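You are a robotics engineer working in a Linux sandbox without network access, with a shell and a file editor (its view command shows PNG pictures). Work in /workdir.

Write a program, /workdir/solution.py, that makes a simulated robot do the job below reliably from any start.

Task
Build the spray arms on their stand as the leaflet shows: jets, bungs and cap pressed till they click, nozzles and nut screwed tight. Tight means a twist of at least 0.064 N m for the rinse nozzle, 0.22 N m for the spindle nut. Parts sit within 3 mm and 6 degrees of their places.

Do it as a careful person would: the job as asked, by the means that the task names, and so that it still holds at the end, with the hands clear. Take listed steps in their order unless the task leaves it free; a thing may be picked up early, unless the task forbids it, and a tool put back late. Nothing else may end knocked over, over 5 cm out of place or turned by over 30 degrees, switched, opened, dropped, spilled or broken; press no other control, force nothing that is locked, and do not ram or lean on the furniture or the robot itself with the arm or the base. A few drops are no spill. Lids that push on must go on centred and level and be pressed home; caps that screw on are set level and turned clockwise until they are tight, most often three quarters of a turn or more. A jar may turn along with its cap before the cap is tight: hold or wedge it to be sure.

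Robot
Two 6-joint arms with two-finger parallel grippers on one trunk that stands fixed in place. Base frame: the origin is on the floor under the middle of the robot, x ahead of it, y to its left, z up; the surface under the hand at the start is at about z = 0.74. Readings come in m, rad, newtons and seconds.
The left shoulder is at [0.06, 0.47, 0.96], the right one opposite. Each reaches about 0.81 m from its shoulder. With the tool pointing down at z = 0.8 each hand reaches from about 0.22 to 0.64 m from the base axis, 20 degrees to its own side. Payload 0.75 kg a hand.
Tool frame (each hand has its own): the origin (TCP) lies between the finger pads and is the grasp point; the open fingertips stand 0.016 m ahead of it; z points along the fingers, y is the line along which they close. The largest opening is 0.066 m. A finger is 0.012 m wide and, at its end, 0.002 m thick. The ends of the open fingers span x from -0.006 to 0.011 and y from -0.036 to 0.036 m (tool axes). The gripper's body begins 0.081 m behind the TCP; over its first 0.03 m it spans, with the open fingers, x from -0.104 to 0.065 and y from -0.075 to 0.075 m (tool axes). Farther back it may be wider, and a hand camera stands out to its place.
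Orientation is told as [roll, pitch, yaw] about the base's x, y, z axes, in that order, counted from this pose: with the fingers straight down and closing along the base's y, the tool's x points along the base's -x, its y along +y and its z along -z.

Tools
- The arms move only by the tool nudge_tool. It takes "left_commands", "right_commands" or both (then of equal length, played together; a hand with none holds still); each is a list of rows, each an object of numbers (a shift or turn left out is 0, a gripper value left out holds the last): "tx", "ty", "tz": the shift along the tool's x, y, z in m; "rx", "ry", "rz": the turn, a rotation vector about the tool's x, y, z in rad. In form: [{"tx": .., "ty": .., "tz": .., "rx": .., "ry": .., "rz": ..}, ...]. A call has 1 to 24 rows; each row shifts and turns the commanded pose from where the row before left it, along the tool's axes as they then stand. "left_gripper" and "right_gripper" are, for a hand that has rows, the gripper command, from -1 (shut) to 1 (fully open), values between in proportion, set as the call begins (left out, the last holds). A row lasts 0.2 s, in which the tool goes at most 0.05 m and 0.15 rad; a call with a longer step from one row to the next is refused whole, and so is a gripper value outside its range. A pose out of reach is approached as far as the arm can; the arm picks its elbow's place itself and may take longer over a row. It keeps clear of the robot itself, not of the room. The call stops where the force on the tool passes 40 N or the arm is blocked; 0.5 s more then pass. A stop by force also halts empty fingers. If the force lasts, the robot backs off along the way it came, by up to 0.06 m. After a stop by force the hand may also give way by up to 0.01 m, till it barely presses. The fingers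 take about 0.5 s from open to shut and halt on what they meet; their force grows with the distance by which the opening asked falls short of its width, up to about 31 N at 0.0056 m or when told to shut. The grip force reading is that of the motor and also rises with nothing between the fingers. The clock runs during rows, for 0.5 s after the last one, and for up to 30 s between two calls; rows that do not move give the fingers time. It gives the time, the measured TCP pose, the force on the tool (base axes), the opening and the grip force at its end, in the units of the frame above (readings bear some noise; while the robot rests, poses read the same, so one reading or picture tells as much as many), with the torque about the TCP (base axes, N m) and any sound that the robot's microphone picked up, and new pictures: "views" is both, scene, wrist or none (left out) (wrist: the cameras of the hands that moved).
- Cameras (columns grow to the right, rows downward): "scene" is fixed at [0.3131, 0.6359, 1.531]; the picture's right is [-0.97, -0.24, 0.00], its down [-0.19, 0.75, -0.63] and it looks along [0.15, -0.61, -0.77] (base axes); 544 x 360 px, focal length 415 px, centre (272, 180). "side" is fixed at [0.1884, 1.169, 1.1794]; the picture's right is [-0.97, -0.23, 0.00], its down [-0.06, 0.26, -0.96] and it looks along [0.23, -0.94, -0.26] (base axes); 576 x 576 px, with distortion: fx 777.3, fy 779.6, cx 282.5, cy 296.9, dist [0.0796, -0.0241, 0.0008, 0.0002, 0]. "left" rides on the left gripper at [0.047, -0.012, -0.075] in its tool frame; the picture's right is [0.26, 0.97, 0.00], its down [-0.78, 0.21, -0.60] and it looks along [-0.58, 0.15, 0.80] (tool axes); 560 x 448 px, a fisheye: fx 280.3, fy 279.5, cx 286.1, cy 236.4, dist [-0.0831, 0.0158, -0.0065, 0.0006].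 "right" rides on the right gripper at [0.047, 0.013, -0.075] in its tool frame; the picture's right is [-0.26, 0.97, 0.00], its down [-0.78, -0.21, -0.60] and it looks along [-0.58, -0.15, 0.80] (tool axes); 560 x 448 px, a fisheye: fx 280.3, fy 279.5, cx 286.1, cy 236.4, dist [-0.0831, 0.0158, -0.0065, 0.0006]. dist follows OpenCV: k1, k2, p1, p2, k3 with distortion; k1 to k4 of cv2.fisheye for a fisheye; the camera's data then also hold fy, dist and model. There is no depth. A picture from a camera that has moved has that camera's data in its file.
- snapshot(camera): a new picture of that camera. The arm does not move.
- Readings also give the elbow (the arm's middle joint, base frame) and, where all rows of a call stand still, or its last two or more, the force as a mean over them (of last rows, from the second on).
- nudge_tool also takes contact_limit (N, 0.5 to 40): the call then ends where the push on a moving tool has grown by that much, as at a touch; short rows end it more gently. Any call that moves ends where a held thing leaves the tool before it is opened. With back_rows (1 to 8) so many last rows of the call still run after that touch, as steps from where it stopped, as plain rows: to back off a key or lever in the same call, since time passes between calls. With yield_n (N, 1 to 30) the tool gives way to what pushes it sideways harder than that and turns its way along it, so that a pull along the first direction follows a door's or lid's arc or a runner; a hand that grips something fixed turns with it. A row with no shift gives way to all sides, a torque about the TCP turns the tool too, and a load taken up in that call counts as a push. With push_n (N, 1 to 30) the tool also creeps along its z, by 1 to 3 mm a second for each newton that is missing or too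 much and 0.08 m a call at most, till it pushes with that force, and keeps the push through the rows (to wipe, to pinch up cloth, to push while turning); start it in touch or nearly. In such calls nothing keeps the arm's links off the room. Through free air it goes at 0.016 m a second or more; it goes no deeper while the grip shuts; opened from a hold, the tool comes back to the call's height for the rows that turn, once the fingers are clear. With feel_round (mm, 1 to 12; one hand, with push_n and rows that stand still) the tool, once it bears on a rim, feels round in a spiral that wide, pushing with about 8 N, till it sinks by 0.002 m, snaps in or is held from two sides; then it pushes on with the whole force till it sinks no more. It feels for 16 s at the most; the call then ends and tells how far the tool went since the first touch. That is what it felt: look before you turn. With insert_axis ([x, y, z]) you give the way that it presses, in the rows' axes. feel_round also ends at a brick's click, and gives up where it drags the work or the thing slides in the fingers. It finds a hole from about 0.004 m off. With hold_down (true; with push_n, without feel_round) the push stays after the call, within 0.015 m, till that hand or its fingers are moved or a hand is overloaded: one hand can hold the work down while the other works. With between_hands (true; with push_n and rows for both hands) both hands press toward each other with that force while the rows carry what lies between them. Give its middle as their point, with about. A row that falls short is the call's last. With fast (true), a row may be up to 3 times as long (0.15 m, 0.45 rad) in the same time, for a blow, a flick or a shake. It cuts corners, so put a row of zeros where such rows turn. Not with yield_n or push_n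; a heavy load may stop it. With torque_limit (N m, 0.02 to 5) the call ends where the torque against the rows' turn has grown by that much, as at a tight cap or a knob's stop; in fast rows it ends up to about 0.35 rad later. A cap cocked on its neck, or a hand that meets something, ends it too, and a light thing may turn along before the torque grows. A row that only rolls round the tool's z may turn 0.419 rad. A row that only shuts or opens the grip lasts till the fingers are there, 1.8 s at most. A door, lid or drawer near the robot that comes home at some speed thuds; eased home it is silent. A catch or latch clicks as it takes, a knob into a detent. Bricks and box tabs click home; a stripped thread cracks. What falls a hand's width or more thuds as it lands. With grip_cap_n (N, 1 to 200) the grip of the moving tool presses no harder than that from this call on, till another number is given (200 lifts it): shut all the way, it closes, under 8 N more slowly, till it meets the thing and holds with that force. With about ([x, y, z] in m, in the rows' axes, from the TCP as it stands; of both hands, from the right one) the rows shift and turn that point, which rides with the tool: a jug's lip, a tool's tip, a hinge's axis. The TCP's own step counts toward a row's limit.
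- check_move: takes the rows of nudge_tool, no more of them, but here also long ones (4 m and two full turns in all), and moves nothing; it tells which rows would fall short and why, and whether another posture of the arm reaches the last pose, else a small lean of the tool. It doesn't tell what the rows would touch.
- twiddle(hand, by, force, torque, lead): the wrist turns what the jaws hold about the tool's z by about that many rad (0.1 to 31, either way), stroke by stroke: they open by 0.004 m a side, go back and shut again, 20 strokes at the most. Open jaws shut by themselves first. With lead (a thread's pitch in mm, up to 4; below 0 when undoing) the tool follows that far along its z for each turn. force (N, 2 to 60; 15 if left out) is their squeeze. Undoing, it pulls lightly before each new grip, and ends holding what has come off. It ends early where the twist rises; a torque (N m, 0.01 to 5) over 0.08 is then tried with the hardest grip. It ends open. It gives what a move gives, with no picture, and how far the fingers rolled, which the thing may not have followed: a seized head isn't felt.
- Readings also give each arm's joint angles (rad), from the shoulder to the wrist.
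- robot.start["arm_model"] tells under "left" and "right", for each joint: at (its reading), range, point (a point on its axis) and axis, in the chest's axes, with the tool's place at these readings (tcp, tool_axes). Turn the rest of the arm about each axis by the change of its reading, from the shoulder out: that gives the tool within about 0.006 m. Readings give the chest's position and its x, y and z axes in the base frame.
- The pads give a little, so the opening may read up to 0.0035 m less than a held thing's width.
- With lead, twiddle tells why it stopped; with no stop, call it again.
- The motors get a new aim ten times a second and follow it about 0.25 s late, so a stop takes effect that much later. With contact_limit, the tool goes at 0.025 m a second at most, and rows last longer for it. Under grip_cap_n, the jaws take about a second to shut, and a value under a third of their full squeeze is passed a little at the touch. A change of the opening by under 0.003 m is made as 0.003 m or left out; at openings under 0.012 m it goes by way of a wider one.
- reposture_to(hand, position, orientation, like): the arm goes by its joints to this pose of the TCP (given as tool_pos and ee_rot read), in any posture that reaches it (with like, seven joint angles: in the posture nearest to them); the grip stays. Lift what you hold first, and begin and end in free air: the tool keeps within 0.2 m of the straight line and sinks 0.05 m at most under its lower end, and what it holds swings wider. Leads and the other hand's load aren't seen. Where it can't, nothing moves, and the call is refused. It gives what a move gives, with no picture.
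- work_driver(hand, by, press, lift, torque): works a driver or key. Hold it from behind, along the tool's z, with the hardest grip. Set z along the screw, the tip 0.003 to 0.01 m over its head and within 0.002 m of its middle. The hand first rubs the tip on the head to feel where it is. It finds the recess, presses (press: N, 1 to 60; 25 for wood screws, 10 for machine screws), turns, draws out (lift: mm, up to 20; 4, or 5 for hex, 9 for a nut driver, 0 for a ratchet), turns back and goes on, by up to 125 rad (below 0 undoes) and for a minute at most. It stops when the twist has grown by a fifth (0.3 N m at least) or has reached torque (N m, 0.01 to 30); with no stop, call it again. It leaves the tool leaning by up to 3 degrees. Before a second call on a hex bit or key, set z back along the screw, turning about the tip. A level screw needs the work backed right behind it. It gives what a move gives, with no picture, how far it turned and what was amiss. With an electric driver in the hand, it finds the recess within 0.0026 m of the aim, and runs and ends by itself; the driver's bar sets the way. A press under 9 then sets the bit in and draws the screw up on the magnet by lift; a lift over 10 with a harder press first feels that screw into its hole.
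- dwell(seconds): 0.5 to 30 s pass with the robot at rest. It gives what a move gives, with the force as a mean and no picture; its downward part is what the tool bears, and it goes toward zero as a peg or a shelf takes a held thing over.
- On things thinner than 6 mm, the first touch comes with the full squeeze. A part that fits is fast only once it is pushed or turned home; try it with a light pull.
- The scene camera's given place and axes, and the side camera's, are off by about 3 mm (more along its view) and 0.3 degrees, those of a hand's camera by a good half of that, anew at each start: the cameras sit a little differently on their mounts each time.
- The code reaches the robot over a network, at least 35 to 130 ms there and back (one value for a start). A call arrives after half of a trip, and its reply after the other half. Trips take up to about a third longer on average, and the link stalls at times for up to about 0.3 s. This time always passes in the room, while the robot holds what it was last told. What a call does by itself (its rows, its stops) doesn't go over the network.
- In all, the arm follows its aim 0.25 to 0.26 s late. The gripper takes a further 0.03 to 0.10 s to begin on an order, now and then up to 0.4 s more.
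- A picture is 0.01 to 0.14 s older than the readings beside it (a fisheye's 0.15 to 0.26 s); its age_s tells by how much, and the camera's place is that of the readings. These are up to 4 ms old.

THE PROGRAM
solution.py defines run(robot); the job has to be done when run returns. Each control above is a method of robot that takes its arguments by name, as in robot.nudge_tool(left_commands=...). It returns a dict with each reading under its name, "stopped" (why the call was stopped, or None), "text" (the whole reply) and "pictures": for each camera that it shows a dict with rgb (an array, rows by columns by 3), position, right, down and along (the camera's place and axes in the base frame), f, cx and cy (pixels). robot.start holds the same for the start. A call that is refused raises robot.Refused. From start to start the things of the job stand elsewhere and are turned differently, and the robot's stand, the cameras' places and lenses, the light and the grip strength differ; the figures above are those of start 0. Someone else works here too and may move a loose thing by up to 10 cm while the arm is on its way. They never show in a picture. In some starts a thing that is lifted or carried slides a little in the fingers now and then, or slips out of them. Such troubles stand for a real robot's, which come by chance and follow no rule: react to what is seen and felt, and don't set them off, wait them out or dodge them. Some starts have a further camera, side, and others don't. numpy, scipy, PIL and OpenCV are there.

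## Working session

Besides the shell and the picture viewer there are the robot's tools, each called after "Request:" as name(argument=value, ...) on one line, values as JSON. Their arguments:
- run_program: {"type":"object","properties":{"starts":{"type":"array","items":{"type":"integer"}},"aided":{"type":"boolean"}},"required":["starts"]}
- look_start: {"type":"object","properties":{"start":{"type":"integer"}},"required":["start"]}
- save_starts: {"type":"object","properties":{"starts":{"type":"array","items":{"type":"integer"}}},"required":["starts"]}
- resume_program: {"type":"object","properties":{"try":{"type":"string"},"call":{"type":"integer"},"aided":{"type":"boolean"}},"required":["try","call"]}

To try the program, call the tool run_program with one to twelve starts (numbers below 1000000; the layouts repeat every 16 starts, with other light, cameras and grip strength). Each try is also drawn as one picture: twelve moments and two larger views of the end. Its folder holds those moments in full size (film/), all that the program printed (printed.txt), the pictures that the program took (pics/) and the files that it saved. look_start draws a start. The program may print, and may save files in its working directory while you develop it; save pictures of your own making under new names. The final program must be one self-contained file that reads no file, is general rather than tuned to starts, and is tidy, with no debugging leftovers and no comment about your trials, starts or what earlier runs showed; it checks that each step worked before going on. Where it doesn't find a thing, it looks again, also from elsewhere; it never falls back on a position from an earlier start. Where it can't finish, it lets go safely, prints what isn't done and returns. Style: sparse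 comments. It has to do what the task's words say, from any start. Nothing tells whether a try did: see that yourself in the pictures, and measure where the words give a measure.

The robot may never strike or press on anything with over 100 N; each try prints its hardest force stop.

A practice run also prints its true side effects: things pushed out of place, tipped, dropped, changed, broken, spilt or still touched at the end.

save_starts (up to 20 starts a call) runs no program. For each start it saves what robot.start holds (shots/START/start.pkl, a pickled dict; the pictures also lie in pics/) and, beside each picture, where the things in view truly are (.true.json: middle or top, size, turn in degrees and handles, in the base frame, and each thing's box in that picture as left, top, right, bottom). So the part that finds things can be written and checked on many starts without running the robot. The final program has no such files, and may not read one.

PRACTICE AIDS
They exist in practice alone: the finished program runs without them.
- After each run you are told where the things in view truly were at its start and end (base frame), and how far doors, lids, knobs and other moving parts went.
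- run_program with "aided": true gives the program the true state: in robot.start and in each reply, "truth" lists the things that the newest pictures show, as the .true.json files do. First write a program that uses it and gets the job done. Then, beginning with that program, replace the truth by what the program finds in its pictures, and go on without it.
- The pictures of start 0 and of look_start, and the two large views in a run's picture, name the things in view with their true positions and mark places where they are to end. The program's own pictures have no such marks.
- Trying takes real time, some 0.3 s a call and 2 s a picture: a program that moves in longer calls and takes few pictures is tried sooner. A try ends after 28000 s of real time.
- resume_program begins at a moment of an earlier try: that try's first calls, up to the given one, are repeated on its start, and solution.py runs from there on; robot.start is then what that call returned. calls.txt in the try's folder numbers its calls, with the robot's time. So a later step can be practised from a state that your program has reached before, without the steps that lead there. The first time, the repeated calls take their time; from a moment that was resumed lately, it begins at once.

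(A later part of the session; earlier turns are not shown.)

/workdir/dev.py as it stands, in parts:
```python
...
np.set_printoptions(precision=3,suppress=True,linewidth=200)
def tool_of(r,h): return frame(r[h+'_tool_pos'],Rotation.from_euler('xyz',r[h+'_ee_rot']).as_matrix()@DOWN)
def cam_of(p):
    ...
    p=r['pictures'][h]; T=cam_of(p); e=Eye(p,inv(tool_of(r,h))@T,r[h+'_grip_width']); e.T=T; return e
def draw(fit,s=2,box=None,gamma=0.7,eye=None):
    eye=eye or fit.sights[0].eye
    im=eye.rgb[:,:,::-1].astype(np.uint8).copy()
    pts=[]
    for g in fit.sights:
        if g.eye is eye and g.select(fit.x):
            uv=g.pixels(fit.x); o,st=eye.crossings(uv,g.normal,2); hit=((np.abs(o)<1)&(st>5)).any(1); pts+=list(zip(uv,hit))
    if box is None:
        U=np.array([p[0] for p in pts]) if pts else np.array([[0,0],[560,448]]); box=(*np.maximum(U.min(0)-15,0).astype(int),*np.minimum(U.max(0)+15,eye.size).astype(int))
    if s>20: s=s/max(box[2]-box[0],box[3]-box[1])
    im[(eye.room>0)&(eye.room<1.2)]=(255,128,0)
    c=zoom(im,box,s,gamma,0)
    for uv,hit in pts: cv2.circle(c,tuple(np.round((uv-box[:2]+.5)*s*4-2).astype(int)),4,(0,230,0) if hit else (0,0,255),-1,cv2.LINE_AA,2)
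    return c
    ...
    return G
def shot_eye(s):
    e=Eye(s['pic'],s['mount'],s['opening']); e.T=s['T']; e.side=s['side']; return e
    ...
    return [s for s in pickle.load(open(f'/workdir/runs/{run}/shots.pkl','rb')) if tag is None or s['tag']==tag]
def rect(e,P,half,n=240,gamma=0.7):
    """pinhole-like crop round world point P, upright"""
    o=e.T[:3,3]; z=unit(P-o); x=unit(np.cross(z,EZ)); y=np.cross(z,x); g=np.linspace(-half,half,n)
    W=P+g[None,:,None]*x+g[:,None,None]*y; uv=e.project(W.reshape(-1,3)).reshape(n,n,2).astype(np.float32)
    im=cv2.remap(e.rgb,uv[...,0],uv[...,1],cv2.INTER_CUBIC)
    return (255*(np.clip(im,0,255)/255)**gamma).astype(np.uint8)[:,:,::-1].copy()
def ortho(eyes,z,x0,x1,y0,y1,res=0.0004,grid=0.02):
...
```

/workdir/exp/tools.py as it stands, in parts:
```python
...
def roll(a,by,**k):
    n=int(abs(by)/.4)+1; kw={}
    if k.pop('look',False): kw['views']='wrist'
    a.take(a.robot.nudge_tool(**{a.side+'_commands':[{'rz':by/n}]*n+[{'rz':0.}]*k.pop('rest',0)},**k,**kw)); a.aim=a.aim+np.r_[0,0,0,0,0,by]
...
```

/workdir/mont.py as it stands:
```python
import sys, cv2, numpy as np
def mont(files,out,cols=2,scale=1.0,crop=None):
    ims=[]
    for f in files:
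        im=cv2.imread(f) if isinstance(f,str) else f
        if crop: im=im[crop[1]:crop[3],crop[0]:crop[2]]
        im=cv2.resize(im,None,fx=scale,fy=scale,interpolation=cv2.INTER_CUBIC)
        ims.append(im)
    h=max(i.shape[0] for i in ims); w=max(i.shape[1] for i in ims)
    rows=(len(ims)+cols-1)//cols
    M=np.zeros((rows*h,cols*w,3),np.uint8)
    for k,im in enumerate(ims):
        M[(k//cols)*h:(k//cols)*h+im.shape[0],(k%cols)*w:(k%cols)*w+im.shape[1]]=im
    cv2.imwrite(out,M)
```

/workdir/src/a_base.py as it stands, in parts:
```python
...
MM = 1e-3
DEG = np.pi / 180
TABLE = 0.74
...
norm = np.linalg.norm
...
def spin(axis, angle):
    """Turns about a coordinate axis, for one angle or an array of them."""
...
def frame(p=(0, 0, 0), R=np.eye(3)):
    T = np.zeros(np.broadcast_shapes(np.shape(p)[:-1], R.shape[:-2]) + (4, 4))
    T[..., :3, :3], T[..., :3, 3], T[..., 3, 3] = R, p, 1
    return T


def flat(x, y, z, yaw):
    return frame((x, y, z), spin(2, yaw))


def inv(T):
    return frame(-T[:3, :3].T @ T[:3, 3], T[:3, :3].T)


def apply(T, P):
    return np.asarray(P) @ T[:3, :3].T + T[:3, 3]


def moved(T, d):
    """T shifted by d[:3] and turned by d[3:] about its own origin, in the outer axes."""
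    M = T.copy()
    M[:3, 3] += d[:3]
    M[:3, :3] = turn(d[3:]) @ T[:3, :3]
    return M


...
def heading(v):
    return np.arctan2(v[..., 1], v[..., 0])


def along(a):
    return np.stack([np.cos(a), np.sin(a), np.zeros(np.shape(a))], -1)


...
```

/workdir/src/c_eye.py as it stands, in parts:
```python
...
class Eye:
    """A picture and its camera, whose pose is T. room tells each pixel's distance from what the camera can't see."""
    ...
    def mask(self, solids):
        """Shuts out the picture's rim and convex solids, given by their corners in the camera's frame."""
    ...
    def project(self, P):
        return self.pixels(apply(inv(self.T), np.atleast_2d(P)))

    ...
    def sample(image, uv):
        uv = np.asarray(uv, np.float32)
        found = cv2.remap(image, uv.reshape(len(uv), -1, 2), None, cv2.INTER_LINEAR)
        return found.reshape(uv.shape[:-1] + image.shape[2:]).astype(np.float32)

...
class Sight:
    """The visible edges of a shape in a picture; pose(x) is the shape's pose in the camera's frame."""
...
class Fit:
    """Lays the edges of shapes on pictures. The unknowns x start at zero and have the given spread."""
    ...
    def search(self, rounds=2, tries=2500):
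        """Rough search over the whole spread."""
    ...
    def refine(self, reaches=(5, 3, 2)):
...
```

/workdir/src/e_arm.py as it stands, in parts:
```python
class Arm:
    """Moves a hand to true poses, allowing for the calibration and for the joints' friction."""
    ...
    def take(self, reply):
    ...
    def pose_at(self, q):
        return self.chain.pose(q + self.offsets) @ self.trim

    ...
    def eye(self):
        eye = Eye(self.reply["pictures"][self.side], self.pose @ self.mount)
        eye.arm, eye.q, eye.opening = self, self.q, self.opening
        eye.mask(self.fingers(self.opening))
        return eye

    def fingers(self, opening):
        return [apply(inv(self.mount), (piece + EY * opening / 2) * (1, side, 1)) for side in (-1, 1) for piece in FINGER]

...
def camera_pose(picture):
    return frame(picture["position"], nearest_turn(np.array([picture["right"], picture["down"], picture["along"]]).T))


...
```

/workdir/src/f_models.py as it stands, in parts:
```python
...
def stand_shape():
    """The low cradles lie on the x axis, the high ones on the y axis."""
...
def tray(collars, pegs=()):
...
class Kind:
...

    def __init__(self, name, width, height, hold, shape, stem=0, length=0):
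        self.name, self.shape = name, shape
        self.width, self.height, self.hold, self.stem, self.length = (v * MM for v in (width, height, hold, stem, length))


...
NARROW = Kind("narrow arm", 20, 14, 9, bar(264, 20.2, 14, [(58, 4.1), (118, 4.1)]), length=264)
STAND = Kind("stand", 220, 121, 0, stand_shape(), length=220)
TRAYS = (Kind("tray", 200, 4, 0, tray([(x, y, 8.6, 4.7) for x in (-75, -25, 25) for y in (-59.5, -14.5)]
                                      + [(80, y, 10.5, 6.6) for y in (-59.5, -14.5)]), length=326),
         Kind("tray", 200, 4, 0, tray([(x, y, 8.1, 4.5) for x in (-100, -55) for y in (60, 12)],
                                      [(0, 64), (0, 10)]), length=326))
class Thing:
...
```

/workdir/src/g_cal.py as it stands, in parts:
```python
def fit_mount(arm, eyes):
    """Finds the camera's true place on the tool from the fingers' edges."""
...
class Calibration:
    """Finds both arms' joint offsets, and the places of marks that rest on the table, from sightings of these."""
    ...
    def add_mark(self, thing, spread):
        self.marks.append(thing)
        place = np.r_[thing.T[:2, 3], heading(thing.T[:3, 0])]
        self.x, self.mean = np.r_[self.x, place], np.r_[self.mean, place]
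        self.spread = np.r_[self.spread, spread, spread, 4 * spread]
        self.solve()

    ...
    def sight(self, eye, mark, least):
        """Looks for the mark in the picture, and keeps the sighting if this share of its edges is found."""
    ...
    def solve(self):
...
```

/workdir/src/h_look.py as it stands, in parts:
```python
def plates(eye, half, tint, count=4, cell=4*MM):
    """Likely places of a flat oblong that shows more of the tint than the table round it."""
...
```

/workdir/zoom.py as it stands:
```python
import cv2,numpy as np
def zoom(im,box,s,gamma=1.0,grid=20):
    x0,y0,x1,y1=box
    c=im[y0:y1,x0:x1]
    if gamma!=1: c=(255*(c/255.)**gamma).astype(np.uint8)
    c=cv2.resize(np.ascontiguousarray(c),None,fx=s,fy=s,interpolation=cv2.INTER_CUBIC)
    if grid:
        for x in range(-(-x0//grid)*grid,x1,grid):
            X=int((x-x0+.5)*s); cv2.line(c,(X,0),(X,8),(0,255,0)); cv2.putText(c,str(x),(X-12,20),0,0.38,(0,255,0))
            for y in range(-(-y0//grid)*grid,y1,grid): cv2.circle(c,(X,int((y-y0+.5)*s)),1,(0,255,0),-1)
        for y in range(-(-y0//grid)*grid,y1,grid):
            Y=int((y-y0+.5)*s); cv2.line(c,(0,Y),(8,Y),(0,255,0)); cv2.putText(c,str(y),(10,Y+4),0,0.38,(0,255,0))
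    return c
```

View /workdir/start0/pics/000_scene.png

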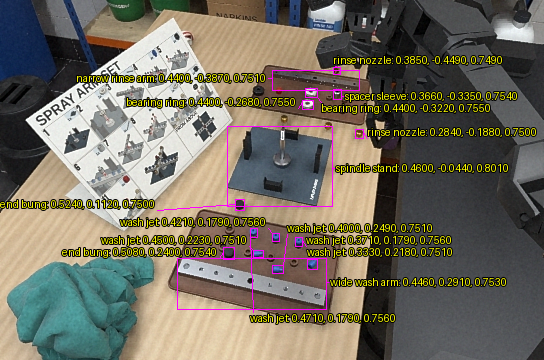

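```bash
cd /workdir && python3 - <<'E'
import re
s=open('dev.py').read()
a=s.index('def tool_of'); b=s.index('def draw(')
s=s[:a]+'''RUNS={n:f'runs/024_start{16+n}' for n in range(11)}
RUNS.update({n:f'runs/025_start{16+n}' for n in range(11,16)}); RUNS[17]='runs/025_start1'
class Fake:
    def __init__(s,start): s.start=start
def load(n):
    D=pickle.load(open(f'/workdir/{RUNS[n]}/D.pkl','rb')); rb=Fake(D[0][2]); arms=[Arm(rb,h) for h in('left','right')]; eyes=[]
    for a in arms:
        e=[a.eye()]; a.take([r for t,h,r in D if t=='park' and h==a.side][0]); e.append(a.eye()); fit_mount(a,e)
        for x in e: x.mask(a.fingers(x.opening)); x.T=a.pose_at(x.q)@a.mount
        a.first=e
    for t,h,r in D:
        if t=='view': a=arms[h=='right']; a.take(r); eyes.append(a.eye())
    return D,rb,arms,eyes
def truths(D):
    out={}
    for t,h,r in D:
        for x in r.get('truth',[]): out[(x['name'],tuple(np.round(x['centre'],2)))]=x
    return list(out.values())
'''+s[b:]
a=s.index('def shot_eye'); b=s.index('def rect(')
s=s[:a]+s[b:]
open('dev.py','w').write(s)
E
cat > c1.py <<'E'
from dev import *
for n in RUNS:
    t0=time.time(); D,rb,arms,eyes=load(n)
    p=rb.start['pictures']['scene']; e=Eye(p,camera_pose(p))
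    sc,T=plates(e,(.11,.11),(-1,0,.8))[0]; best=None
    for k in range(2):
        U=T@frame(R=spin(2,k*np.pi/2)); f=Fit([Sight(e,STAND.shape,lambda x:inv(e.T)@moved(U,x))],[.005,.005,.003,.005,.005,.03]).search().refine()
        if not best or f.share>best[0]: best=(f.share,moved(U,f.x))
    cal=Calibration(arms); stand=Thing(STAND,flat(*best[1][:2,3],TABLE,heading(best[1][:3,0]))); cal.add_mark(stand,.006)
    sh=[]
    for x in eyes: sh.append(cal.sight(x,stand,.55)); cal.solve()
    for x in eyes+arms[0].first+arms[1].first: x.T=x.arm.pose_at(x.q)@x.arm.mount
    print(n,np.round(sh,1),'%.1f'%(time.time()-t0))
    for x in eyes+arms[0].first+arms[1].first+[e]: x.distances=None
    pickle.dump((arms,eyes,e,stand,truths(D),cal.sightings,[p for p in rb.start['pictures']]),open(f'v/cal{n}.pkl','wb')) if 0 else None
    im=ortho(eyes,.745,.2,.8,-.62,.62,.001,0)
    cv2.imwrite(f'v/o{n}.png',np.rot90(im))
mont([f'v/o{n}.png' for n in range(4)],'v/a.png',1,0.8)
E
python3 c1.py
```

```text
0 [0.9 0.1 0.1 0.2 0.1 0.  0.  0.2 0.2 0.9 0.9 0.9 0.9 0.9 0.9 0.  0.9 0.9] 5.5
1 [0.8 0.8 0.8 0.8 0.8 0.8 0.  0.8 0.8 0.9 0.9 0.9 0.9 0.9 0.9 0.  0.9 0.9] 6.1
2 [0.9 0.9 0.9 0.9 0.9 0.9 0.  0.9 0.9 0.9 0.9 0.9 0.9 0.9 1.  0.  0.9 0.8] 6.4
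3 [0.8 0.8 0.8 0.8 0.9 0.  0.  0.8 0.8 0.9 0.9 0.9 0.9 0.9 1.  0.  0.9 0.9] 6.1
4 [0.9 0.9 0.8 0.9 0.9 0.  0.  0.8 1.  0.8 0.9 0.9 0.9 0.9 1.  0.  0.9 0.9] 5.9
5 [0.8 0.8 0.8 0.9 0.9 0.9 0.  0.8 0.9 0.8 0.8 0.9 0.9 0.8 0.9 0.  0.8 0.8] 5.8
6 [0.8 0.9 0.9 0.8 0.8 1.  0.  0.9 0.9 0.9 0.9 0.9 0.9 0.9 0.9 0.  0.9 0.9] 6.0
7 [0.9 0.8 0.8 0.7 0.8 1.  0.  0.8 0.8 0.8 0.8 0.8 0.9 0.8 0.9 0.  0.8 0.8] 6.0
8 [0.9 0.9 0.9 0.9 0.9 0.9 0.  0.8 0.9 0.9 0.9 0.9 0.9 0.9 1.  0.  0.8 0.9] 6.1
9 [0.9 0.8 0.9 0.9 0.9 0.9 0.  0.8 0.8 0.9 0.9 0.9 0.9 0.9 0.9 0.  0.9 0.9] 5.6
10 [0.8 0.8 0.8 0.8 0.8 0.8 0.  0.8 0.9 0.8 0.9 0.9 0.9 0.8 0.8 0.  0.8 1. ] 5.7
11 [0.9 0.9 0.8 0.9 0.9 0.9 0.  0.8 0.9 0.9 0.8 0.8 0.9 0.7 0.9 0.  0.8 0.7] 6.2
12 [0.9 0.9 0.9 0.9 0.9 0.8 0.  0.9 0.9 0.9 0.9 0.9 0.9 0.8 0.9 0.  0.8 1. ] 6.7
13 [0.9 0.9 0.8 0.9 0.9 0.9 0.  0.9 0.9 0.9 0.9 0.9 0.9 0.8 0.9 0.  0.9 0.9] 6.7
14 [0.8 0.8 0.8 0.9 0.8 0.9 0.  0.8 0.9 0.9 0.9 0.9 0.9 0.9 1.  0.  0.9 0.9] 6.3
15 [0.9 0.8 0.8 0.8 0.9 0.9 0.  0.9 0.  0.9 0.8 0.8 0.9 0.9 0.8 0.  0.9 1. ] 6.5
17 [0.9 0.8 0.9 0.9 0.9 0.8 0.  0.8 0.8 0.9 0.8 0.9 0.9 0.9 0.9 0.  0.8 0.9] 7.2
```

View /workdir/v/a.png

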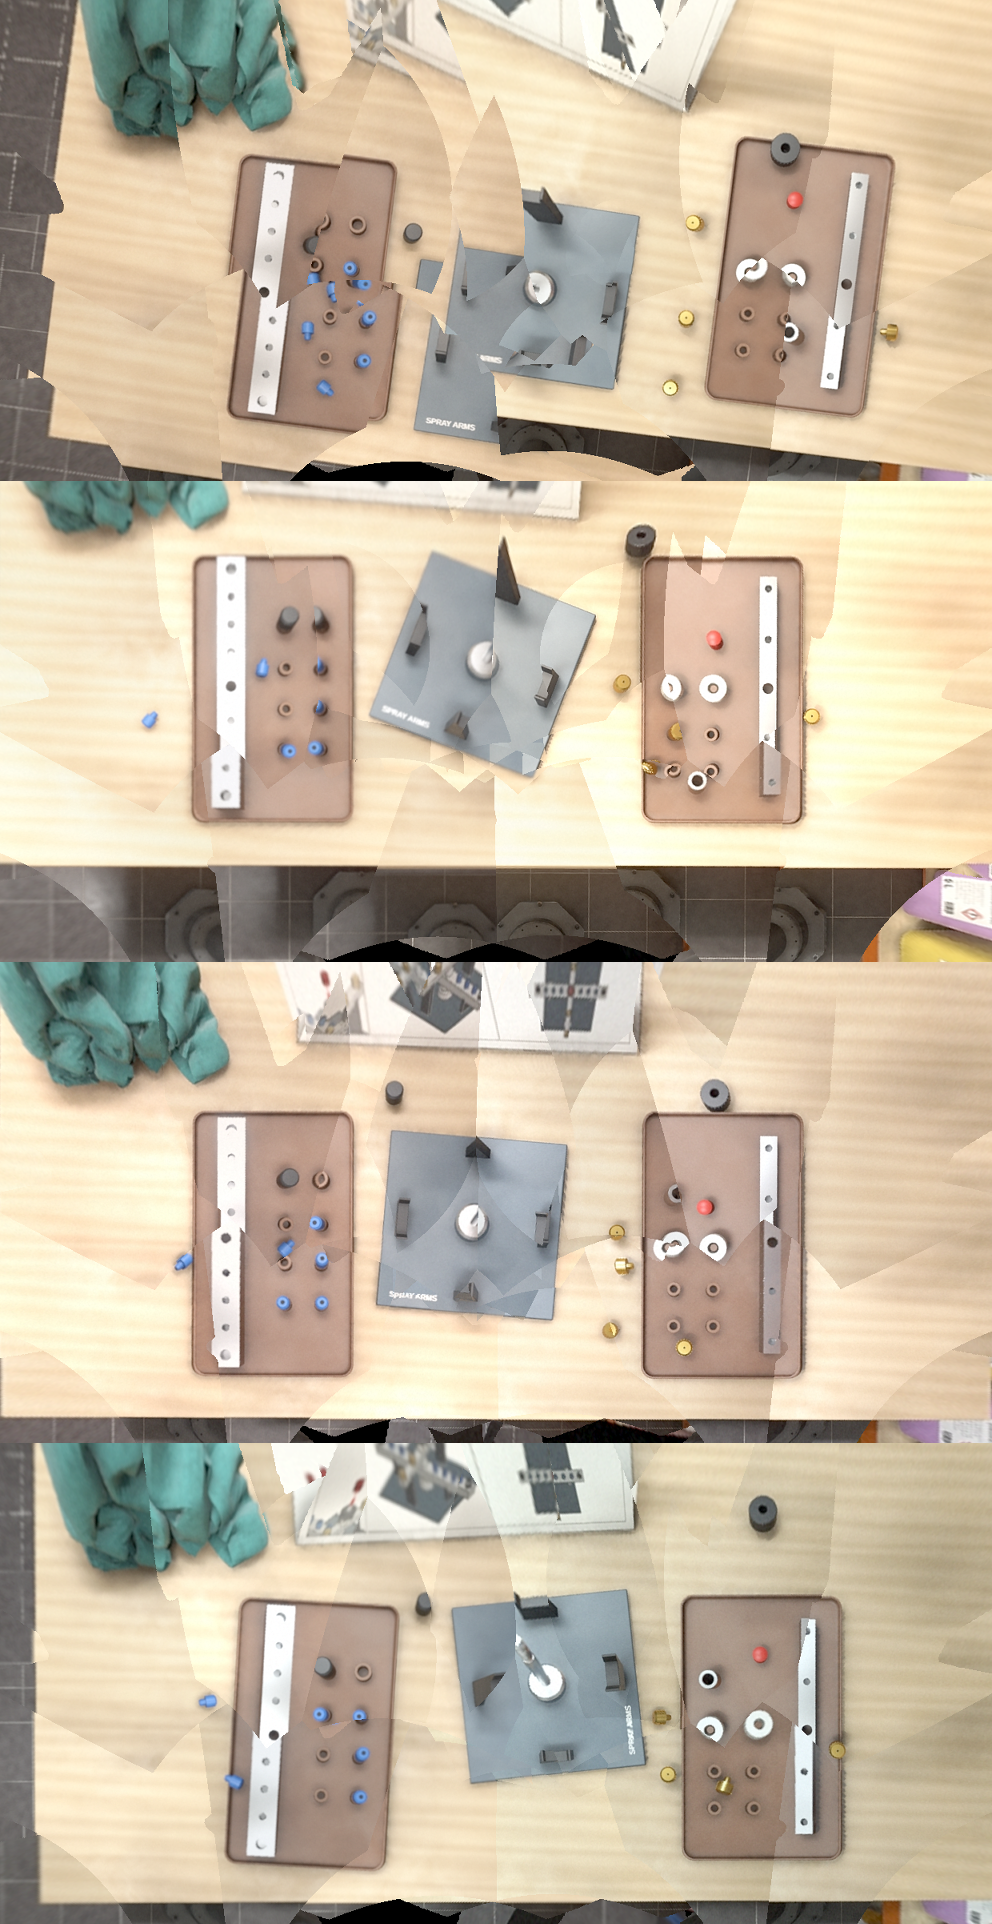

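```bash
cd /workdir && cat > c2.py <<'E'
from dev import *
def calibrated(n):
    D,rb,arms,eyes=load(n)
    p=rb.start['pictures']['scene']; e=Eye(p,camera_pose(p))
    sc,T=plates(e,(.11,.11),(-1,0,.8))[0]; best=None
    if n==0:
        t=[t for t in D[-1][2]['truth'] if 'stand' in t['name']][0]; eyes=eyes[1:]; print(t['centre'],[[t['centre'] for t in r.get('truth',[]) if 'stand' in t['name']] for _,_,r in D])
    for k in range(2):
        U=T@frame(R=spin(2,k*np.pi/2)); f=Fit([Sight(e,STAND.shape,lambda x:inv(e.T)@moved(U,x))],[.005,.005,.003,.005,.005,.03]).search().refine()
        if not best or f.share>best[0]: best=(f.share,moved(U,f.x))
    cal=Calibration(arms); stand=Thing(STAND,flat(*best[1][:2,3],TABLE,heading(best[1][:3,0]))); cal.add_mark(stand,.006)
    return D,rb,arms,eyes,e,cal,stand
if __name__=='__main__':
    D,rb,arms,eyes,e,cal,stand=calibrated(0)
    for n in RUNS:
        D=pickle.load(open(f'/workdir/{RUNS[n]}/D.pkl','rb')); p=D[0][2]['pictures']['scene']; e=Eye(p,camera_pose(p)); out=[]
        for sc,T in plates(e,(.163,.0997),(1,-1.4,0),3):
            r=[]
            for kind in TRAYS:
                for k in range(2):
                    U=T@frame(R=spin(2,k*np.pi)); f=Fit([Sight(e,kind.shape,lambda x:inv(e.T)@moved(U,x))],[.005,.005,.003,.005,.005,.03]).search().refine(); r.append(f.share)
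            out.append(f'{sc:.2f} {T[:2,3]} {heading(T[:3,0])/DEG:.0f} {np.round(r,2)}')
        print(n,*out,list(D[0][2]['pictures']))
E
python3 c2.py
```

```text
[0.384, -0.011, 0.801] [[[0.46, -0.044, 0.801]], [[0.46, -0.044, 0.801]], [[0.46, -0.044, 0.801]], [[0.46, -0.044, 0.801]], [[0.46, -0.044, 0.801]], [[0.384, -0.011, 0.801]], [[0.384, -0.011, 0.801]], [[0.384, -0.011, 0.801]], [[0.384, -0.011, 0.801]], [[0.384, -0.011, 0.801]], [[0.384, -0.011, 0.801]], [[0.384, -0.011, 0.801]], [[0.384, -0.011, 0.801]], [[0.384, -0.011, 0.801]], [[0.384, -0.011, 0.801]], [[0.384, -0.011, 0.801]], [[0.384, -0.011, 0.801]], [[0.384, -0.011, 0.801]], [[0.384, -0.011, 0.801]], [[0.384, -0.011, 0.801]], [[0.384, -0.011, 0.801]], [[0.384, -0.011, 0.801]]]
0 0.64 [ 0.432 -0.338] 0 [0.61 0.65 0.93 0.71] 0.55 [0.444 0.234] 0 [0.89 0.61 0.75 0.76] 0.43 [ 0.432 -0.294] 0 [0.43 0.44 0.55 0.45] ['scene', 'right', 'left', 'side']
1 0.51 [0.544 0.282] 0 [0.84 0.55 0.62 0.63] 0.51 [ 0.544 -0.282] 0 [0.53 0.55 0.76 0.63] 0.47 [ 0.58  -0.282] 0 [0.53 0.56 0.69 0.65] ['scene', 'right', 'left', 'side']
2 0.69 [0.448 0.278] 0 [0.84 0.62 0.74 0.72] 0.59 [ 0.448 -0.274] 0 [0.7  0.63 0.85 0.75] 0.40 [0.344 0.278] 0 [0.49 0.43 0.49 0.49] ['scene', 'right', 'left', 'side']
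3 0.56 [ 0.44 -0.33] 0 [0.54 0.72 0.88 0.71] 0.44 [0.428 0.234] 177 [0.44 0.73 0.59 0.56] 0.40 [ 0.128 -0.082] 90 [0.35 0.21 0.28 0.32] ['scene', 'right', 'left', 'side']
4 0.70 [ 0.44  -0.382] 0 [0.6  0.64 0.91 0.77] 0.54 [0.444 0.19 ] 0 [0.86 0.6  0.69 0.79] 0.49 [ 0.44  -0.342] 0 [0.54 0.49 0.9  0.49] ['scene', 'right', 'left', 'side']
5 0.58 [ 0.432 -0.29 ] 0 [0.64 0.65 0.92 0.74] 0.47 [0.448 0.258] 6 [0.84 0.61 0.75 0.79] 0.44 [ 0.436 -0.246] 0 [0.38 0.48 0.6  0.48] ['scene', 'right', 'left', 'side']
6 0.63 [ 0.492 -0.274] 0 [0.65 0.65 0.95 0.81] 0.61 [0.488 0.278] 0 [0.89 0.6  0.72 0.74] 0.52 [ 0.492 -0.238] 0 [0.64 0.65 0.89 0.79] ['scene', 'right', 'left', 'side']
7 0.61 [ 0.444 -0.33 ] 0 [0.57 0.6  0.81 0.69] 0.59 [0.44  0.234] 0 [0.83 0.53 0.72 0.7 ] 0.43 [0.44  0.174] 0 [0.52 0.54 0.45 0.47] ['scene', 'right', 'left', 'side']
8 0.62 [0.492 0.33 ] 0 [0.89 0.62 0.74 0.76] 0.43 [0.412 0.33 ] 0 [0.59 0.44 0.58 0.65] 0.41 [0.544 0.33 ] 0 [0.52 0.44 0.49 0.47] ['scene', 'right', 'left', 'side']
9 0.51 [0.124 0.046] 90 [0.47 0.35 0.46 0.5 ] 0.48 [ 0.124 -0.134] 90 [0.5  0.39 0.51 0.53] 0.48 [ 0.448 -0.286] 0 [0.62 0.71 0.95 0.72] ['scene', 'right', 'left', 'side']
10 0.66 [ 0.532 -0.286] 0 [0.62 0.66 0.91 0.79] 0.49 [ 0.58  -0.286] 0 [0.5  0.47 0.63 0.54] 0.46 [0.54  0.278] 0 [0.87 0.61 0.76 0.8 ] ['scene', 'right', 'left', 'side']
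11 0.64 [0.452 0.23 ] 6 [0.87 0.61 0.75 0.73] 0.59 [ 0.44  -0.326] 0 [0.63 0.6  0.91 0.76] 0.44 [0.34  0.222] 3 [0.42 0.35 0.41 0.47] ['scene', 'right', 'left', 'side']
12 0.44 [ 0.492 -0.338] 3 [0.63 0.67 0.96 0.74] 0.41 [0.484 0.11 ] 90 [0.4  0.42 0.45 0.49] 0.40 [0.5   0.234] 0 [0.9  0.61 0.67 0.72] ['scene', 'right', 'left', 'side']
13 0.57 [0.444 0.226] 0 [0.85 0.6  0.74 0.74] 0.55 [ 0.444 -0.334] 0 [0.61 0.65 0.92 0.77] 0.52 [ 0.136 -0.294] 90 [0.5  0.4  0.52 0.6 ] ['scene', 'right', 'left', 'side']
14 0.57 [ 0.432 -0.346] 0 [0.65 0.57 0.93 0.77] 0.49 [ 0.432 -0.31 ] 0 [0.52 0.6  0.83 0.62] 0.46 [0.44  0.226] 0 [0.76 0.62 0.75 0.63] ['scene', 'right', 'left', 'side']
15 0.49 [ 0.56  -0.386] 0 [0.59 0.73 0.94 0.74] 0.46 [0.548 0.166] 3 [0.86 0.64 0.74 0.75] 0.44 [ 0.176 -0.022] 177 [0.29 0.33 0.4  0.31] ['scene', 'right', 'left', 'side']
17 0.57 [ 0.544 -0.282] 0 [0.59 0.68 0.92 0.74] 0.55 [0.548 0.278] 0 [0.88 0.64 0.74 0.78] 0.39 [0.548 0.222] 0 [0.51 0.57 0.47 0.52] ['scene', 'right', 'left', 'side']
```

```bash
cd /workdir && cat > src/h_look.py <<'E'
def plate_places(eyes, kind, count=4, cell=4 * MM):
    """Likely poses of a flat oblong that shows more of its tint than the table round it."""
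    P = np.stack(np.meshgrid(np.arange(0.1, 0.9, cell), np.arange(-0.7, 0.7, cell), [TABLE + 5 * MM], indexing="ij"), -1)
    P = P[:, :, 0]
    slope, views = 0, 1e-6
    for eye in eyes:
        uv = eye.project(P)
        colour = cv2.GaussianBlur(np.log(eye.sample(eye.rgb, uv) + 8) @ np.float32(kind.tint), (0, 0), 1.0)
        seen = cv2.erode((eye.sample(eye.room, uv) > 1).astype(np.uint8), np.ones((3, 3)))[..., None]
        g = np.stack(np.gradient(colour), -1) * seen
        slope, views = slope + g / (norm(g, axis=2, keepdims=True) + 0.015), views + seen
    slope = cv2.GaussianBlur((slope / views).astype(np.float32), (0, 0), 1.2)
    half = kind.length / 2, kind.width / 2
    best, turned = np.zeros(P.shape[:2]), np.zeros(P.shape[:2])
    for yaw in np.arange(0, np.pi / (2 if half[0] == half[1] else 1), 3 * DEG):
        score = np.zeros(P.shape[:2], np.float32)
        for k in range(4):
            out, side = along(yaw + k * np.pi / 2)[:2], along(yaw + (k + 1) * np.pi / 2)[:2]
            inward = slope @ np.float32(-out / 40)
            for s in np.linspace(-0.85, 0.85, 10):
                offset = out * half[k % 2] + s * side * half[1 - k % 2]
                score += np.roll(inward, np.round(-offset / cell).astype(int), (0, 1))
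        turned[score > best] = yaw
        best = np.maximum(best, score)
    peaks = sorted(map(tuple, np.argwhere(best == ndimage.maximum_filter(best, 15))), key=lambda p: -best[p])
    return [(best[p], flat(*P[p][:2], TABLE, turned[p])) for p in peaks[:count]]


def best_views(eyes, point, count):
    """The pictures that show the point, the nearest and steepest first."""
    def worth(eye):
        d = eye.T[:3, 3] - point
        room = eye.sample(eye.room, eye.project(point))[0] * norm(d) / eye.f[0]
        return min(room / (25 * MM), 1) * d[2] / (d @ d) * (apply(inv(eye.T), point)[2] > 0)
    return [eye for eye in sorted(eyes, key=worth)[::-1][:count] if worth(eye) > 0]


def fit_in(eyes, shape, T, spread, covers=()):
    """Fits the pose of a shape to several pictures, each of which may be off a little."""
    sights = [Sight(eye, shape, lambda x, eye=eye, k=6 + 2 * k: inv(eye.T) @ moved(T, x[:6] + np.r_[x[k:k + 2], 0, 0, 0, 0]),
                    lambda x, eye=eye: [(other, inv(eye.T) @ U) for other, U in covers])
              for k, eye in enumerate(eyes)]
    fit = Fit(sights, np.r_[spread, [0.8 * MM if len(eyes) > 1 else 1e-6] * 2 * len(eyes)]).search().refine()
    fit.T = moved(T, fit.x[:6])
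    return fit
E
python3 - <<'E'
s=open('/workdir/src/f_models.py').read()
s=s.replace('''    def __init__(self, name, width, height, hold, shape, stem=0, length=0):
        self.name, self.shape = name, shape''','''    def __init__(self, name, width, height, hold, shape, stem=0, length=0, tint=None):
        self.name, self.shape, self.tint = name, shape, tint''')
s=s.replace("stand_shape(), length=220)","stand_shape(), length=220, tint=(-1, 0, 0.8))").replace("length=326)","length=326, tint=(1, -1.4, 0))")
open('/workdir/src/f_models.py','w').write(s)
E
cat > c2.py <<'E'
from dev import *
def find_stand(eyes):
    best=None
    for sc,T in plate_places(eyes,STAND,2):
      for k in range(2):
        f=fit_in(eyes,STAND.shape,T@frame(R=spin(2,k*np.pi/2)),[.005,.005,.003,.005,.005,.03])
        if not best or f.share>best.share: best=f
    return best
for n in RUNS:
    t0=time.time(); D,rb,arms,eyes=load(n)
    p=rb.start['pictures']['scene']; e=Eye(p,camera_pose(p)); f=find_stand([e])
    cal=Calibration(arms); stand=Thing(STAND,flat(*f.T[:2,3],TABLE,heading(f.T[:3,0]))); cal.add_mark(stand,.006)
    def fresh():
        for x in eyes+arms[0].first+arms[1].first: x.T=x.arm.pose_at(x.q)@x.arm.mount
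    for x in eyes:
        s=cal.sight(x,stand,.55); cal.solve()
        if 0<s<.4:
            fresh(); f=find_stand([x]); print(' refind',f.share,f.T[:2,3])
            if f.share>.6: stand=Thing(STAND,flat(*f.T[:2,3],TABLE,heading(f.T[:3,0]))); cal.add_mark(stand,.01); cal.sight(x,stand,.55); cal.solve()
    fresh(); out=[]; trays=[]
    for sc,T in plate_places(eyes,TRAYS[0],3):
        r=[fit_in(best_views(eyes,T[:3,3],3),kind.shape,T@frame(R=spin(2,k*np.pi)),[.004,.004,.002,.005,.005,.03]) for kind in TRAYS for k in range(2)]
        out.append(f'{sc:.2f} {T[:2,3]} {np.round([f.share for f in r],2)}')
        k=np.argmax([f.share for f in r])
        if len(trays)<2: trays.append(Thing(TRAYS[k//2],flat(*r[k].T[:2,3],TABLE,heading(r[k].T[:3,0]))))
    for t in trays: cal.add_mark(t,.004)
    sh=[[cal.sight(x,t,.5) for x in eyes] for t in trays]; cal.solve(); fresh()
    print(n,*out,'%.1f'%(time.time()-t0)); print('   ',' | '.join(' '.join('%d'%(s*10) for s in r) for r in sh),np.round(np.percentile(cal.misses,[50,90,100]),1))
    for x in eyes+arms[0].first+arms[1].first+[e]: x.distances=None
    for a in arms: a.robot=None; a.reply=None
    pickle.dump((arms,eyes,e,stand,trays,D[-1][2]['truth'],truths(D[8:])),open(f'v/cal{n}.pkl','wb'))
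E
python3 c2.py
```

```text
 refind 0.867334167709637 [ 0.38 -0.01]
0 0.47 [ 0.436 -0.328] [0.55 0.53 0.85 0.67] 0.41 [0.44 0.24] [0.75 0.52 0.76 0.67] 0.37 [0.368 0.296] [0.26 0.26 0.29 0.27] 16.4
    7 0 7 0 0 0 0 0 0 0 0 8 8 0 0 9 7 9 | 0 9 0 6 0 8 0 8 6 9 7 0 0 0 0 0 8 0 [2.5 6.2 8.1]
1 0.47 [ 0.54  -0.284] [0.46 0.45 0.9  0.59] 0.45 [0.54  0.276] [0.65 0.46 0.68 0.55] 0.39 [ 0.22  -0.388] [0.34 0.41 0.52 0.4 ] 15.1
    7 0 9 0 0 0 0 7 0 0 0 9 9 9 9 0 8 7 | 0 9 0 6 7 6 6 6 5 7 8 0 0 0 0 0 9 0 [2.9 5.  8.5]
2 0.42 [0.448 0.28 ] [0.72 0.49 0.63 0.63] 0.41 [ 0.448 -0.284] [0.5  0.49 0.82 0.63] 0.39 [0.376 0.336] [0.32 0.32 0.3  0.29] 16.6
    7 7 0 7 8 6 8 7 7 8 7 7 0 0 0 0 7 0 | 8 0 7 0 0 0 0 0 0 0 0 9 9 0 9 0 8 8 [2.6 4.4 8.6]
3 0.55 [ 0.448 -0.332] [0.49 0.51 0.78 0.66] 0.40 [0.436 0.228] [0.48 0.7  0.71 0.7 ] 0.37 [0.368 0.288] [0.23 0.27 0.28 0.25] 16.4
    8 0 7 0 0 0 0 0 0 0 0 7 8 0 9 0 8 7 | 0 5 0 8 5 6 0 6 9 0 6 6 0 4 0 0 6 0 [2.5 5.6 9.8]
4 0.54 [ 0.448 -0.376] [0.52 0.47 0.76 0.7 ] 0.45 [0.44  0.196] [0.69 0.5  0.73 0.66] 0.38 [0.372 0.14 ] [0.22 0.21 0.27 0.33] 16.7
    8 8 8 0 0 0 0 0 0 0 0 7 8 0 0 9 7 9 | 0 0 0 6 0 6 0 7 6 6 7 0 6 0 0 0 0 0 [2.5 5.2 8.3]
5 0.54 [ 0.44 -0.28] [0.51 0.51 0.84 0.62] 0.41 [0.436 0.26 ] [0.71 0.52 0.65 0.69] 0.38 [ 0.44  -0.236] [0.27 0.4  0.46 0.3 ] 16.7
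    8 0 7 7 0 0 0 0 0 0 0 8 8 0 9 0 8 8 | 7 6 0 8 6 6 0 7 7 8 6 7 0 0 0 0 5 0 [2.5 5.7 8.2]
6 0.54 [ 0.492 -0.28 ] [0.49 0.49 0.78 0.6 ] 0.44 [0.492 0.276] [0.76 0.49 0.74 0.62] 0.43 [0.42  0.336] [0.27 0.29 0.28 0.31] 17.9
    8 0 5 0 0 0 0 0 0 0 0 8 7 0 8 0 7 7 | 7 7 0 8 8 7 8 6 8 8 6 6 0 6 0 0 7 0 [ 2.4  6.4 10.1]
7 0.52 [ 0.44  -0.336] [0.48 0.5  0.73 0.69] 0.43 [0.44  0.224] [0.67 0.51 0.81 0.56] 0.37 [0.368 0.284] [0.19 0.27 0.27 0.26] 15.1
    8 0 7 0 0 0 0 0 0 0 0 7 7 0 0 0 8 7 | 0 9 0 6 0 8 0 7 6 6 6 0 5 0 0 0 0 0 [2.3 5.8 9.1]
8 0.49 [ 0.488 -0.236] [0.49 0.56 0.87 0.65] 0.37 [0.42  0.384] [0.31 0.31 0.31 0.33] 0.37 [0.496 0.324] [0.71 0.49 0.75 0.61] 15.5
    8 0 8 0 0 0 0 8 0 0 0 0 9 9 8 0 8 9 | 0 2 0 3 0 0 0 2 4 0 2 4 0 0 0 0 0 0 [1.9 4.3 9.2]
9 0.55 [ 0.44  -0.296] [0.49 0.53 0.88 0.71] 0.43 [0.452 0.268] [0.71 0.47 0.6  0.67] 0.35 [0.384 0.328] [0.29 0.32 0.3  0.3 ] 14.9
    8 0 7 8 0 0 0 0 0 0 0 8 9 0 8 0 8 7 | 0 7 0 7 8 6 0 6 8 8 7 7 0 6 0 0 6 0 [2.7 5.  8. ]
10 0.52 [ 0.532 -0.288] [0.45 0.44 0.89 0.59] 0.50 [0.544 0.276] [0.69 0.41 0.67 0.56] 0.38 [0.472 0.332] [0.3  0.28 0.31 0.34] 15.0
    7 0 8 0 0 0 0 8 0 0 0 9 7 9 9 0 8 8 | 0 6 0 8 6 6 5 7 7 7 7 6 0 0 0 0 6 0 [2.9 4.8 9.3]
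11 0.52 [ 0.432 -0.328] [0.47 0.51 0.85 0.7 ] 0.42 [0.444 0.236] [0.72 0.5  0.73 0.64] 0.41 [ 0.432 -0.28 ] [0.31 0.33 0.4  0.37] 15.5
    8 0 9 0 0 0 0 0 0 0 0 8 9 0 9 0 8 6 | 0 0 0 6 0 8 0 7 6 6 6 0 6 0 0 0 0 0 [2.2 5.  8.6]
12 0.52 [ 0.48 -0.34] [0.48 0.47 0.66 0.59] 0.48 [ 0.168 -0.34 ] [0.38 0.51 0.66 0.49] 0.42 [0.484 0.232] [0.76 0.55 0.82 0.57] 14.5
    8 0 9 0 0 0 0 0 0 0 0 8 8 0 8 0 7 8 | 0 0 0 0 0 0 0 0 0 0 0 0 0 0 0 0 0 6 [1.8 4.6 8.9]
13 0.50 [ 0.444 -0.332] [0.51 0.54 0.87 0.69] 0.45 [0.44  0.228] [0.71 0.46 0.68 0.69] 0.39 [0.372 0.284] [0.25 0.31 0.29 0.26] 16.3
    8 0 9 0 0 0 0 0 0 0 0 8 9 0 9 0 8 9 | 0 7 0 8 8 7 0 7 7 7 6 0 6 7 0 0 7 0 [2.4 4.9 8.6]
14 0.52 [ 0.444 -0.328] [0.5  0.52 0.89 0.71] 0.44 [0.444 0.24 ] [0.65 0.49 0.7  0.68] 0.36 [0.372 0.296] [0.21 0.26 0.28 0.25] 15.4
    8 0 7 0 0 0 0 0 0 0 0 8 9 0 9 0 8 8 | 0 9 0 6 0 8 0 7 6 7 6 0 0 0 0 0 0 0 [2.2 5.7 9.9]
15 0.44 [ 0.54  -0.384] [0.47 0.49 0.84 0.62] 0.41 [ 0.22  -0.364] [0.38 0.39 0.52 0.46] 0.41 [0.548 0.168] [0.75 0.46 0.6  0.59] 14.8
    6 7 7 0 0 0 0 9 0 0 0 8 7 9 9 9 7 8 | 0 0 0 0 0 0 0 0 0 0 0 0 0 0 0 0 3 6 [1.7 5.  7.1]
17 0.47 [ 0.544 -0.28 ] [0.44 0.45 0.84 0.56] 0.43 [0.544 0.276] [0.7  0.48 0.69 0.56] 0.38 [0.468 0.336] [0.32 0.29 0.29 0.34] 17.2
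    8 0 9 0 0 0 0 7 0 0 0 9 8 9 9 0 7 7 | 7 7 0 8 6 6 7 7 6 8 6 7 0 7 0 0 7 0 [3.2 4.6 8.7]
```

```bash
cd /workdir && python3 - <<'E'
s=open('c2.py').read()
a=s.index("    for sc,T in plate_places(eyes,TRAYS[0],3)"); b=s.index("    for t in trays: cal.add_mark")
s=s[:a]+'''    C=[]
    for sc,T in plate_places(eyes,TRAYS[0],4):
        E=best_views(eyes,T[:3,3],3)
        f=fit_in(E,tray(np.zeros((0,4))),T,[.004,.004,.002,.005,.005,.03]); C.append((f.share,f.count,sc,f.T,E))
    print(n,*['%.2f %d %.2f |'%c[:3] for c in C])
    C.sort(key=lambda c:-c[0]*min(c[1],150))
    for _,_,_,T,E in C[:2]:
        r=[fit_in(E,kind.shape,T@frame(R=spin(2,k*np.pi)),[.001,.001,.001,.002,.002,.005]) for kind in TRAYS for k in range(2)]
        v=[np.concatenate([s.hit[s.weight==.6] for s in f.sights]).mean() for f in r]
        out.append(f'{T[:2,3]} {np.round(v,2)}'); k=np.argmax(v)
        trays.append(Thing(TRAYS[k//2],flat(*r[k].T[:2,3],TABLE,heading(r[k].T[:3,0]))))
'''+s[b:]
s=s.replace("print(n,*out,'%.1f'%(time.time()-t0)); print('   ',' | '.join(' '.join('%d'%(s*10) for s in r) for r in sh),","print('    ',*out,")
open('c2.py','w').write(s)
s=open('src/h_look.py').read()
s=s.replace("np.arange(0.1, 0.9, cell)","np.arange(0.2, 0.9, cell)")
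open('src/h_look.py','w').write(s)
E
python3 c2.py
```

```text
 refind 0.867334167709637 [ 0.38 -0.01]
0 0.93 297 0.47 | 0.98 290 0.41 | 0.40 130 0.37 | 0.44 123 0.36 |
     [0.443 0.242] [0.57 0.08 0.19 0.09] [ 0.437 -0.328] [0.08 0.08 0.59 0.1 ] [2.9 5.9 7.5]
1 0.97 233 0.47 | 0.93 225 0.45 | 0.42 131 0.39 | 0.34 107 0.35 |
     [ 0.541 -0.283] [0.06 0.08 0.69 0.12] [0.54 0.28] [0.4  0.1  0.02 0.13] [2.7 4.5 9.2]
2 0.90 277 0.42 | 0.93 288 0.41 | 0.43 136 0.39 | 0.44 125 0.34 |
     [ 0.445 -0.285] [0.07 0.12 0.57 0.14] [0.45 0.28] [0.53 0.07 0.07 0.14] [2.6 4.1 7.3]
3 0.98 289 0.55 | 0.96 280 0.40 | 0.38 126 0.37 | 0.60 185 0.33 |
     [ 0.447 -0.332] [0.11 0.18 0.42 0.16] [0.438 0.229] [0.06 0.4  0.08 0.02] [2.6 6.2 8.7]
4 0.94 281 0.54 | 0.99 278 0.45 | 0.44 104 0.38 | 0.51 151 0.37 |
     [0.442 0.198] [0.38 0.18 0.19 0.11] [ 0.448 -0.376] [0.11 0.09 0.53 0.21] [ 2.8  6.4 10.4]
5 0.94 298 0.54 | 0.97 295 0.41 | 0.60 172 0.38 | 0.36 117 0.37 |
     [0.436 0.263] [0.47 0.09 0.09 0.12] [ 0.442 -0.281] [0.08 0.11 0.69 0.12] [2.4 5.6 8.2]
6 0.95 266 0.54 | 0.95 268 0.44 | 0.41 126 0.43 | 0.35 120 0.35 |
     [0.492 0.279] [0.51 0.06 0.02 0.07] [ 0.49  -0.281] [0.07 0.12 0.59 0.1 ] [2.4 5.8 8.6]
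7 0.94 296 0.52 | 0.99 249 0.43 | 0.37 121 0.37 | 0.37 133 0.34 |
     [0.443 0.227] [0.38 0.13 0.08 0.05] [ 0.436 -0.335] [0.08 0.05 0.3  0.2 ] [2.7 4.5 7.9]
8 0.97 285 0.49 | 0.46 146 0.37 | 0.91 268 0.37 | 0.54 147 0.36 |
     [ 0.491 -0.237] [0.07 0.13 0.57 0.18] [0.495 0.325] [0.51 0.06 0.   0.15] [2.5 5.9 9.4]
9 0.97 294 0.55 | 0.93 298 0.43 | 0.43 139 0.35 | 0.41 120 0.31 |
     [ 0.44  -0.294] [0.07 0.11 0.56 0.2 ] [0.454 0.268] [0.47 0.1  0.07 0.12] [2.5 4.8 8.3]
10 0.94 214 0.52 | 0.91 218 0.50 | 0.44 139 0.38 | 0.56 169 0.35 |
     [ 0.534 -0.291] [0.09 0.08 0.89 0.15] [0.544 0.277] [0.39 0.06 0.05 0.14] [3.  5.3 9.3]
11 0.99 316 0.52 | 0.99 297 0.42 | 0.55 172 0.41 | 0.47 132 0.38 |
     [0.445 0.236] [0.41 0.08 0.04 0.09] [ 0.435 -0.328] [0.07 0.11 0.29 0.13] [2.4 5.8 8.2]
12 0.88 265 0.52 | 0.96 256 0.42 | 0.44 144 0.40 | 0.48 123 0.37 |
     [0.486 0.232] [0.45 0.17 0.   0.06] [ 0.479 -0.337] [0.1  0.09 0.46 0.08] [1.9 5.1 9. ]
13 0.99 310 0.50 | 0.99 285 0.45 | 0.41 136 0.39 | 0.43 80 0.35 |
     [ 0.443 -0.333] [0.08 0.12 0.39 0.14] [0.443 0.229] [0.5  0.07 0.04 0.08] [ 2.2  4.7 10.2]
14 0.96 300 0.52 | 0.98 289 0.44 | 0.37 118 0.36 | 0.47 156 0.35 |
     [0.447 0.239] [0.49 0.09 0.02 0.1 ] [ 0.443 -0.328] [0.07 0.12 0.35 0.18] [2.2 4.9 8.7]
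15 0.86 249 0.44 | 0.90 241 0.41 | 0.38 116 0.34 | 0.32 91 0.34 |
     [0.55  0.169] [0.49 0.17 0.05 0.13] [ 0.537 -0.386] [0.06 0.18 0.71 0.11] [2.3 5.9 6.6]
17 0.95 219 0.47 | 0.94 222 0.43 | 0.44 139 0.38 | 0.28 90 0.37 |
     [ 0.542 -0.283] [0.08 0.06 0.66 0.12] [0.541 0.281] [0.42 0.1  0.01 0.13] [3.2 4.5 8.6]
```

```bash
cd /workdir && cat >> dev.py <<'E'
def cached(n): return pickle.load(open(f'/workdir/v/cal{n}.pkl','rb'))
E
cat > c3.py <<'E'
from dev import *
rows=[]
for n in (0,1,3,7,11,13):
    arms,eyes,scene,stand,trays,last,tr=cached(n); ims=[]
    for t in trays[::1 if trays[0].kind is TRAYS[0] or trays[0].T[1,3]>0 else -1]:
        e=best_views(eyes,t.T[:3,3],1)[0]; ims.append(e.rgb[20:330,60:500,::-1])
    rows+=ims
mont(rows,'v/a.png',4,1)
E
python3 c3.py
```

```text
(no output)
```

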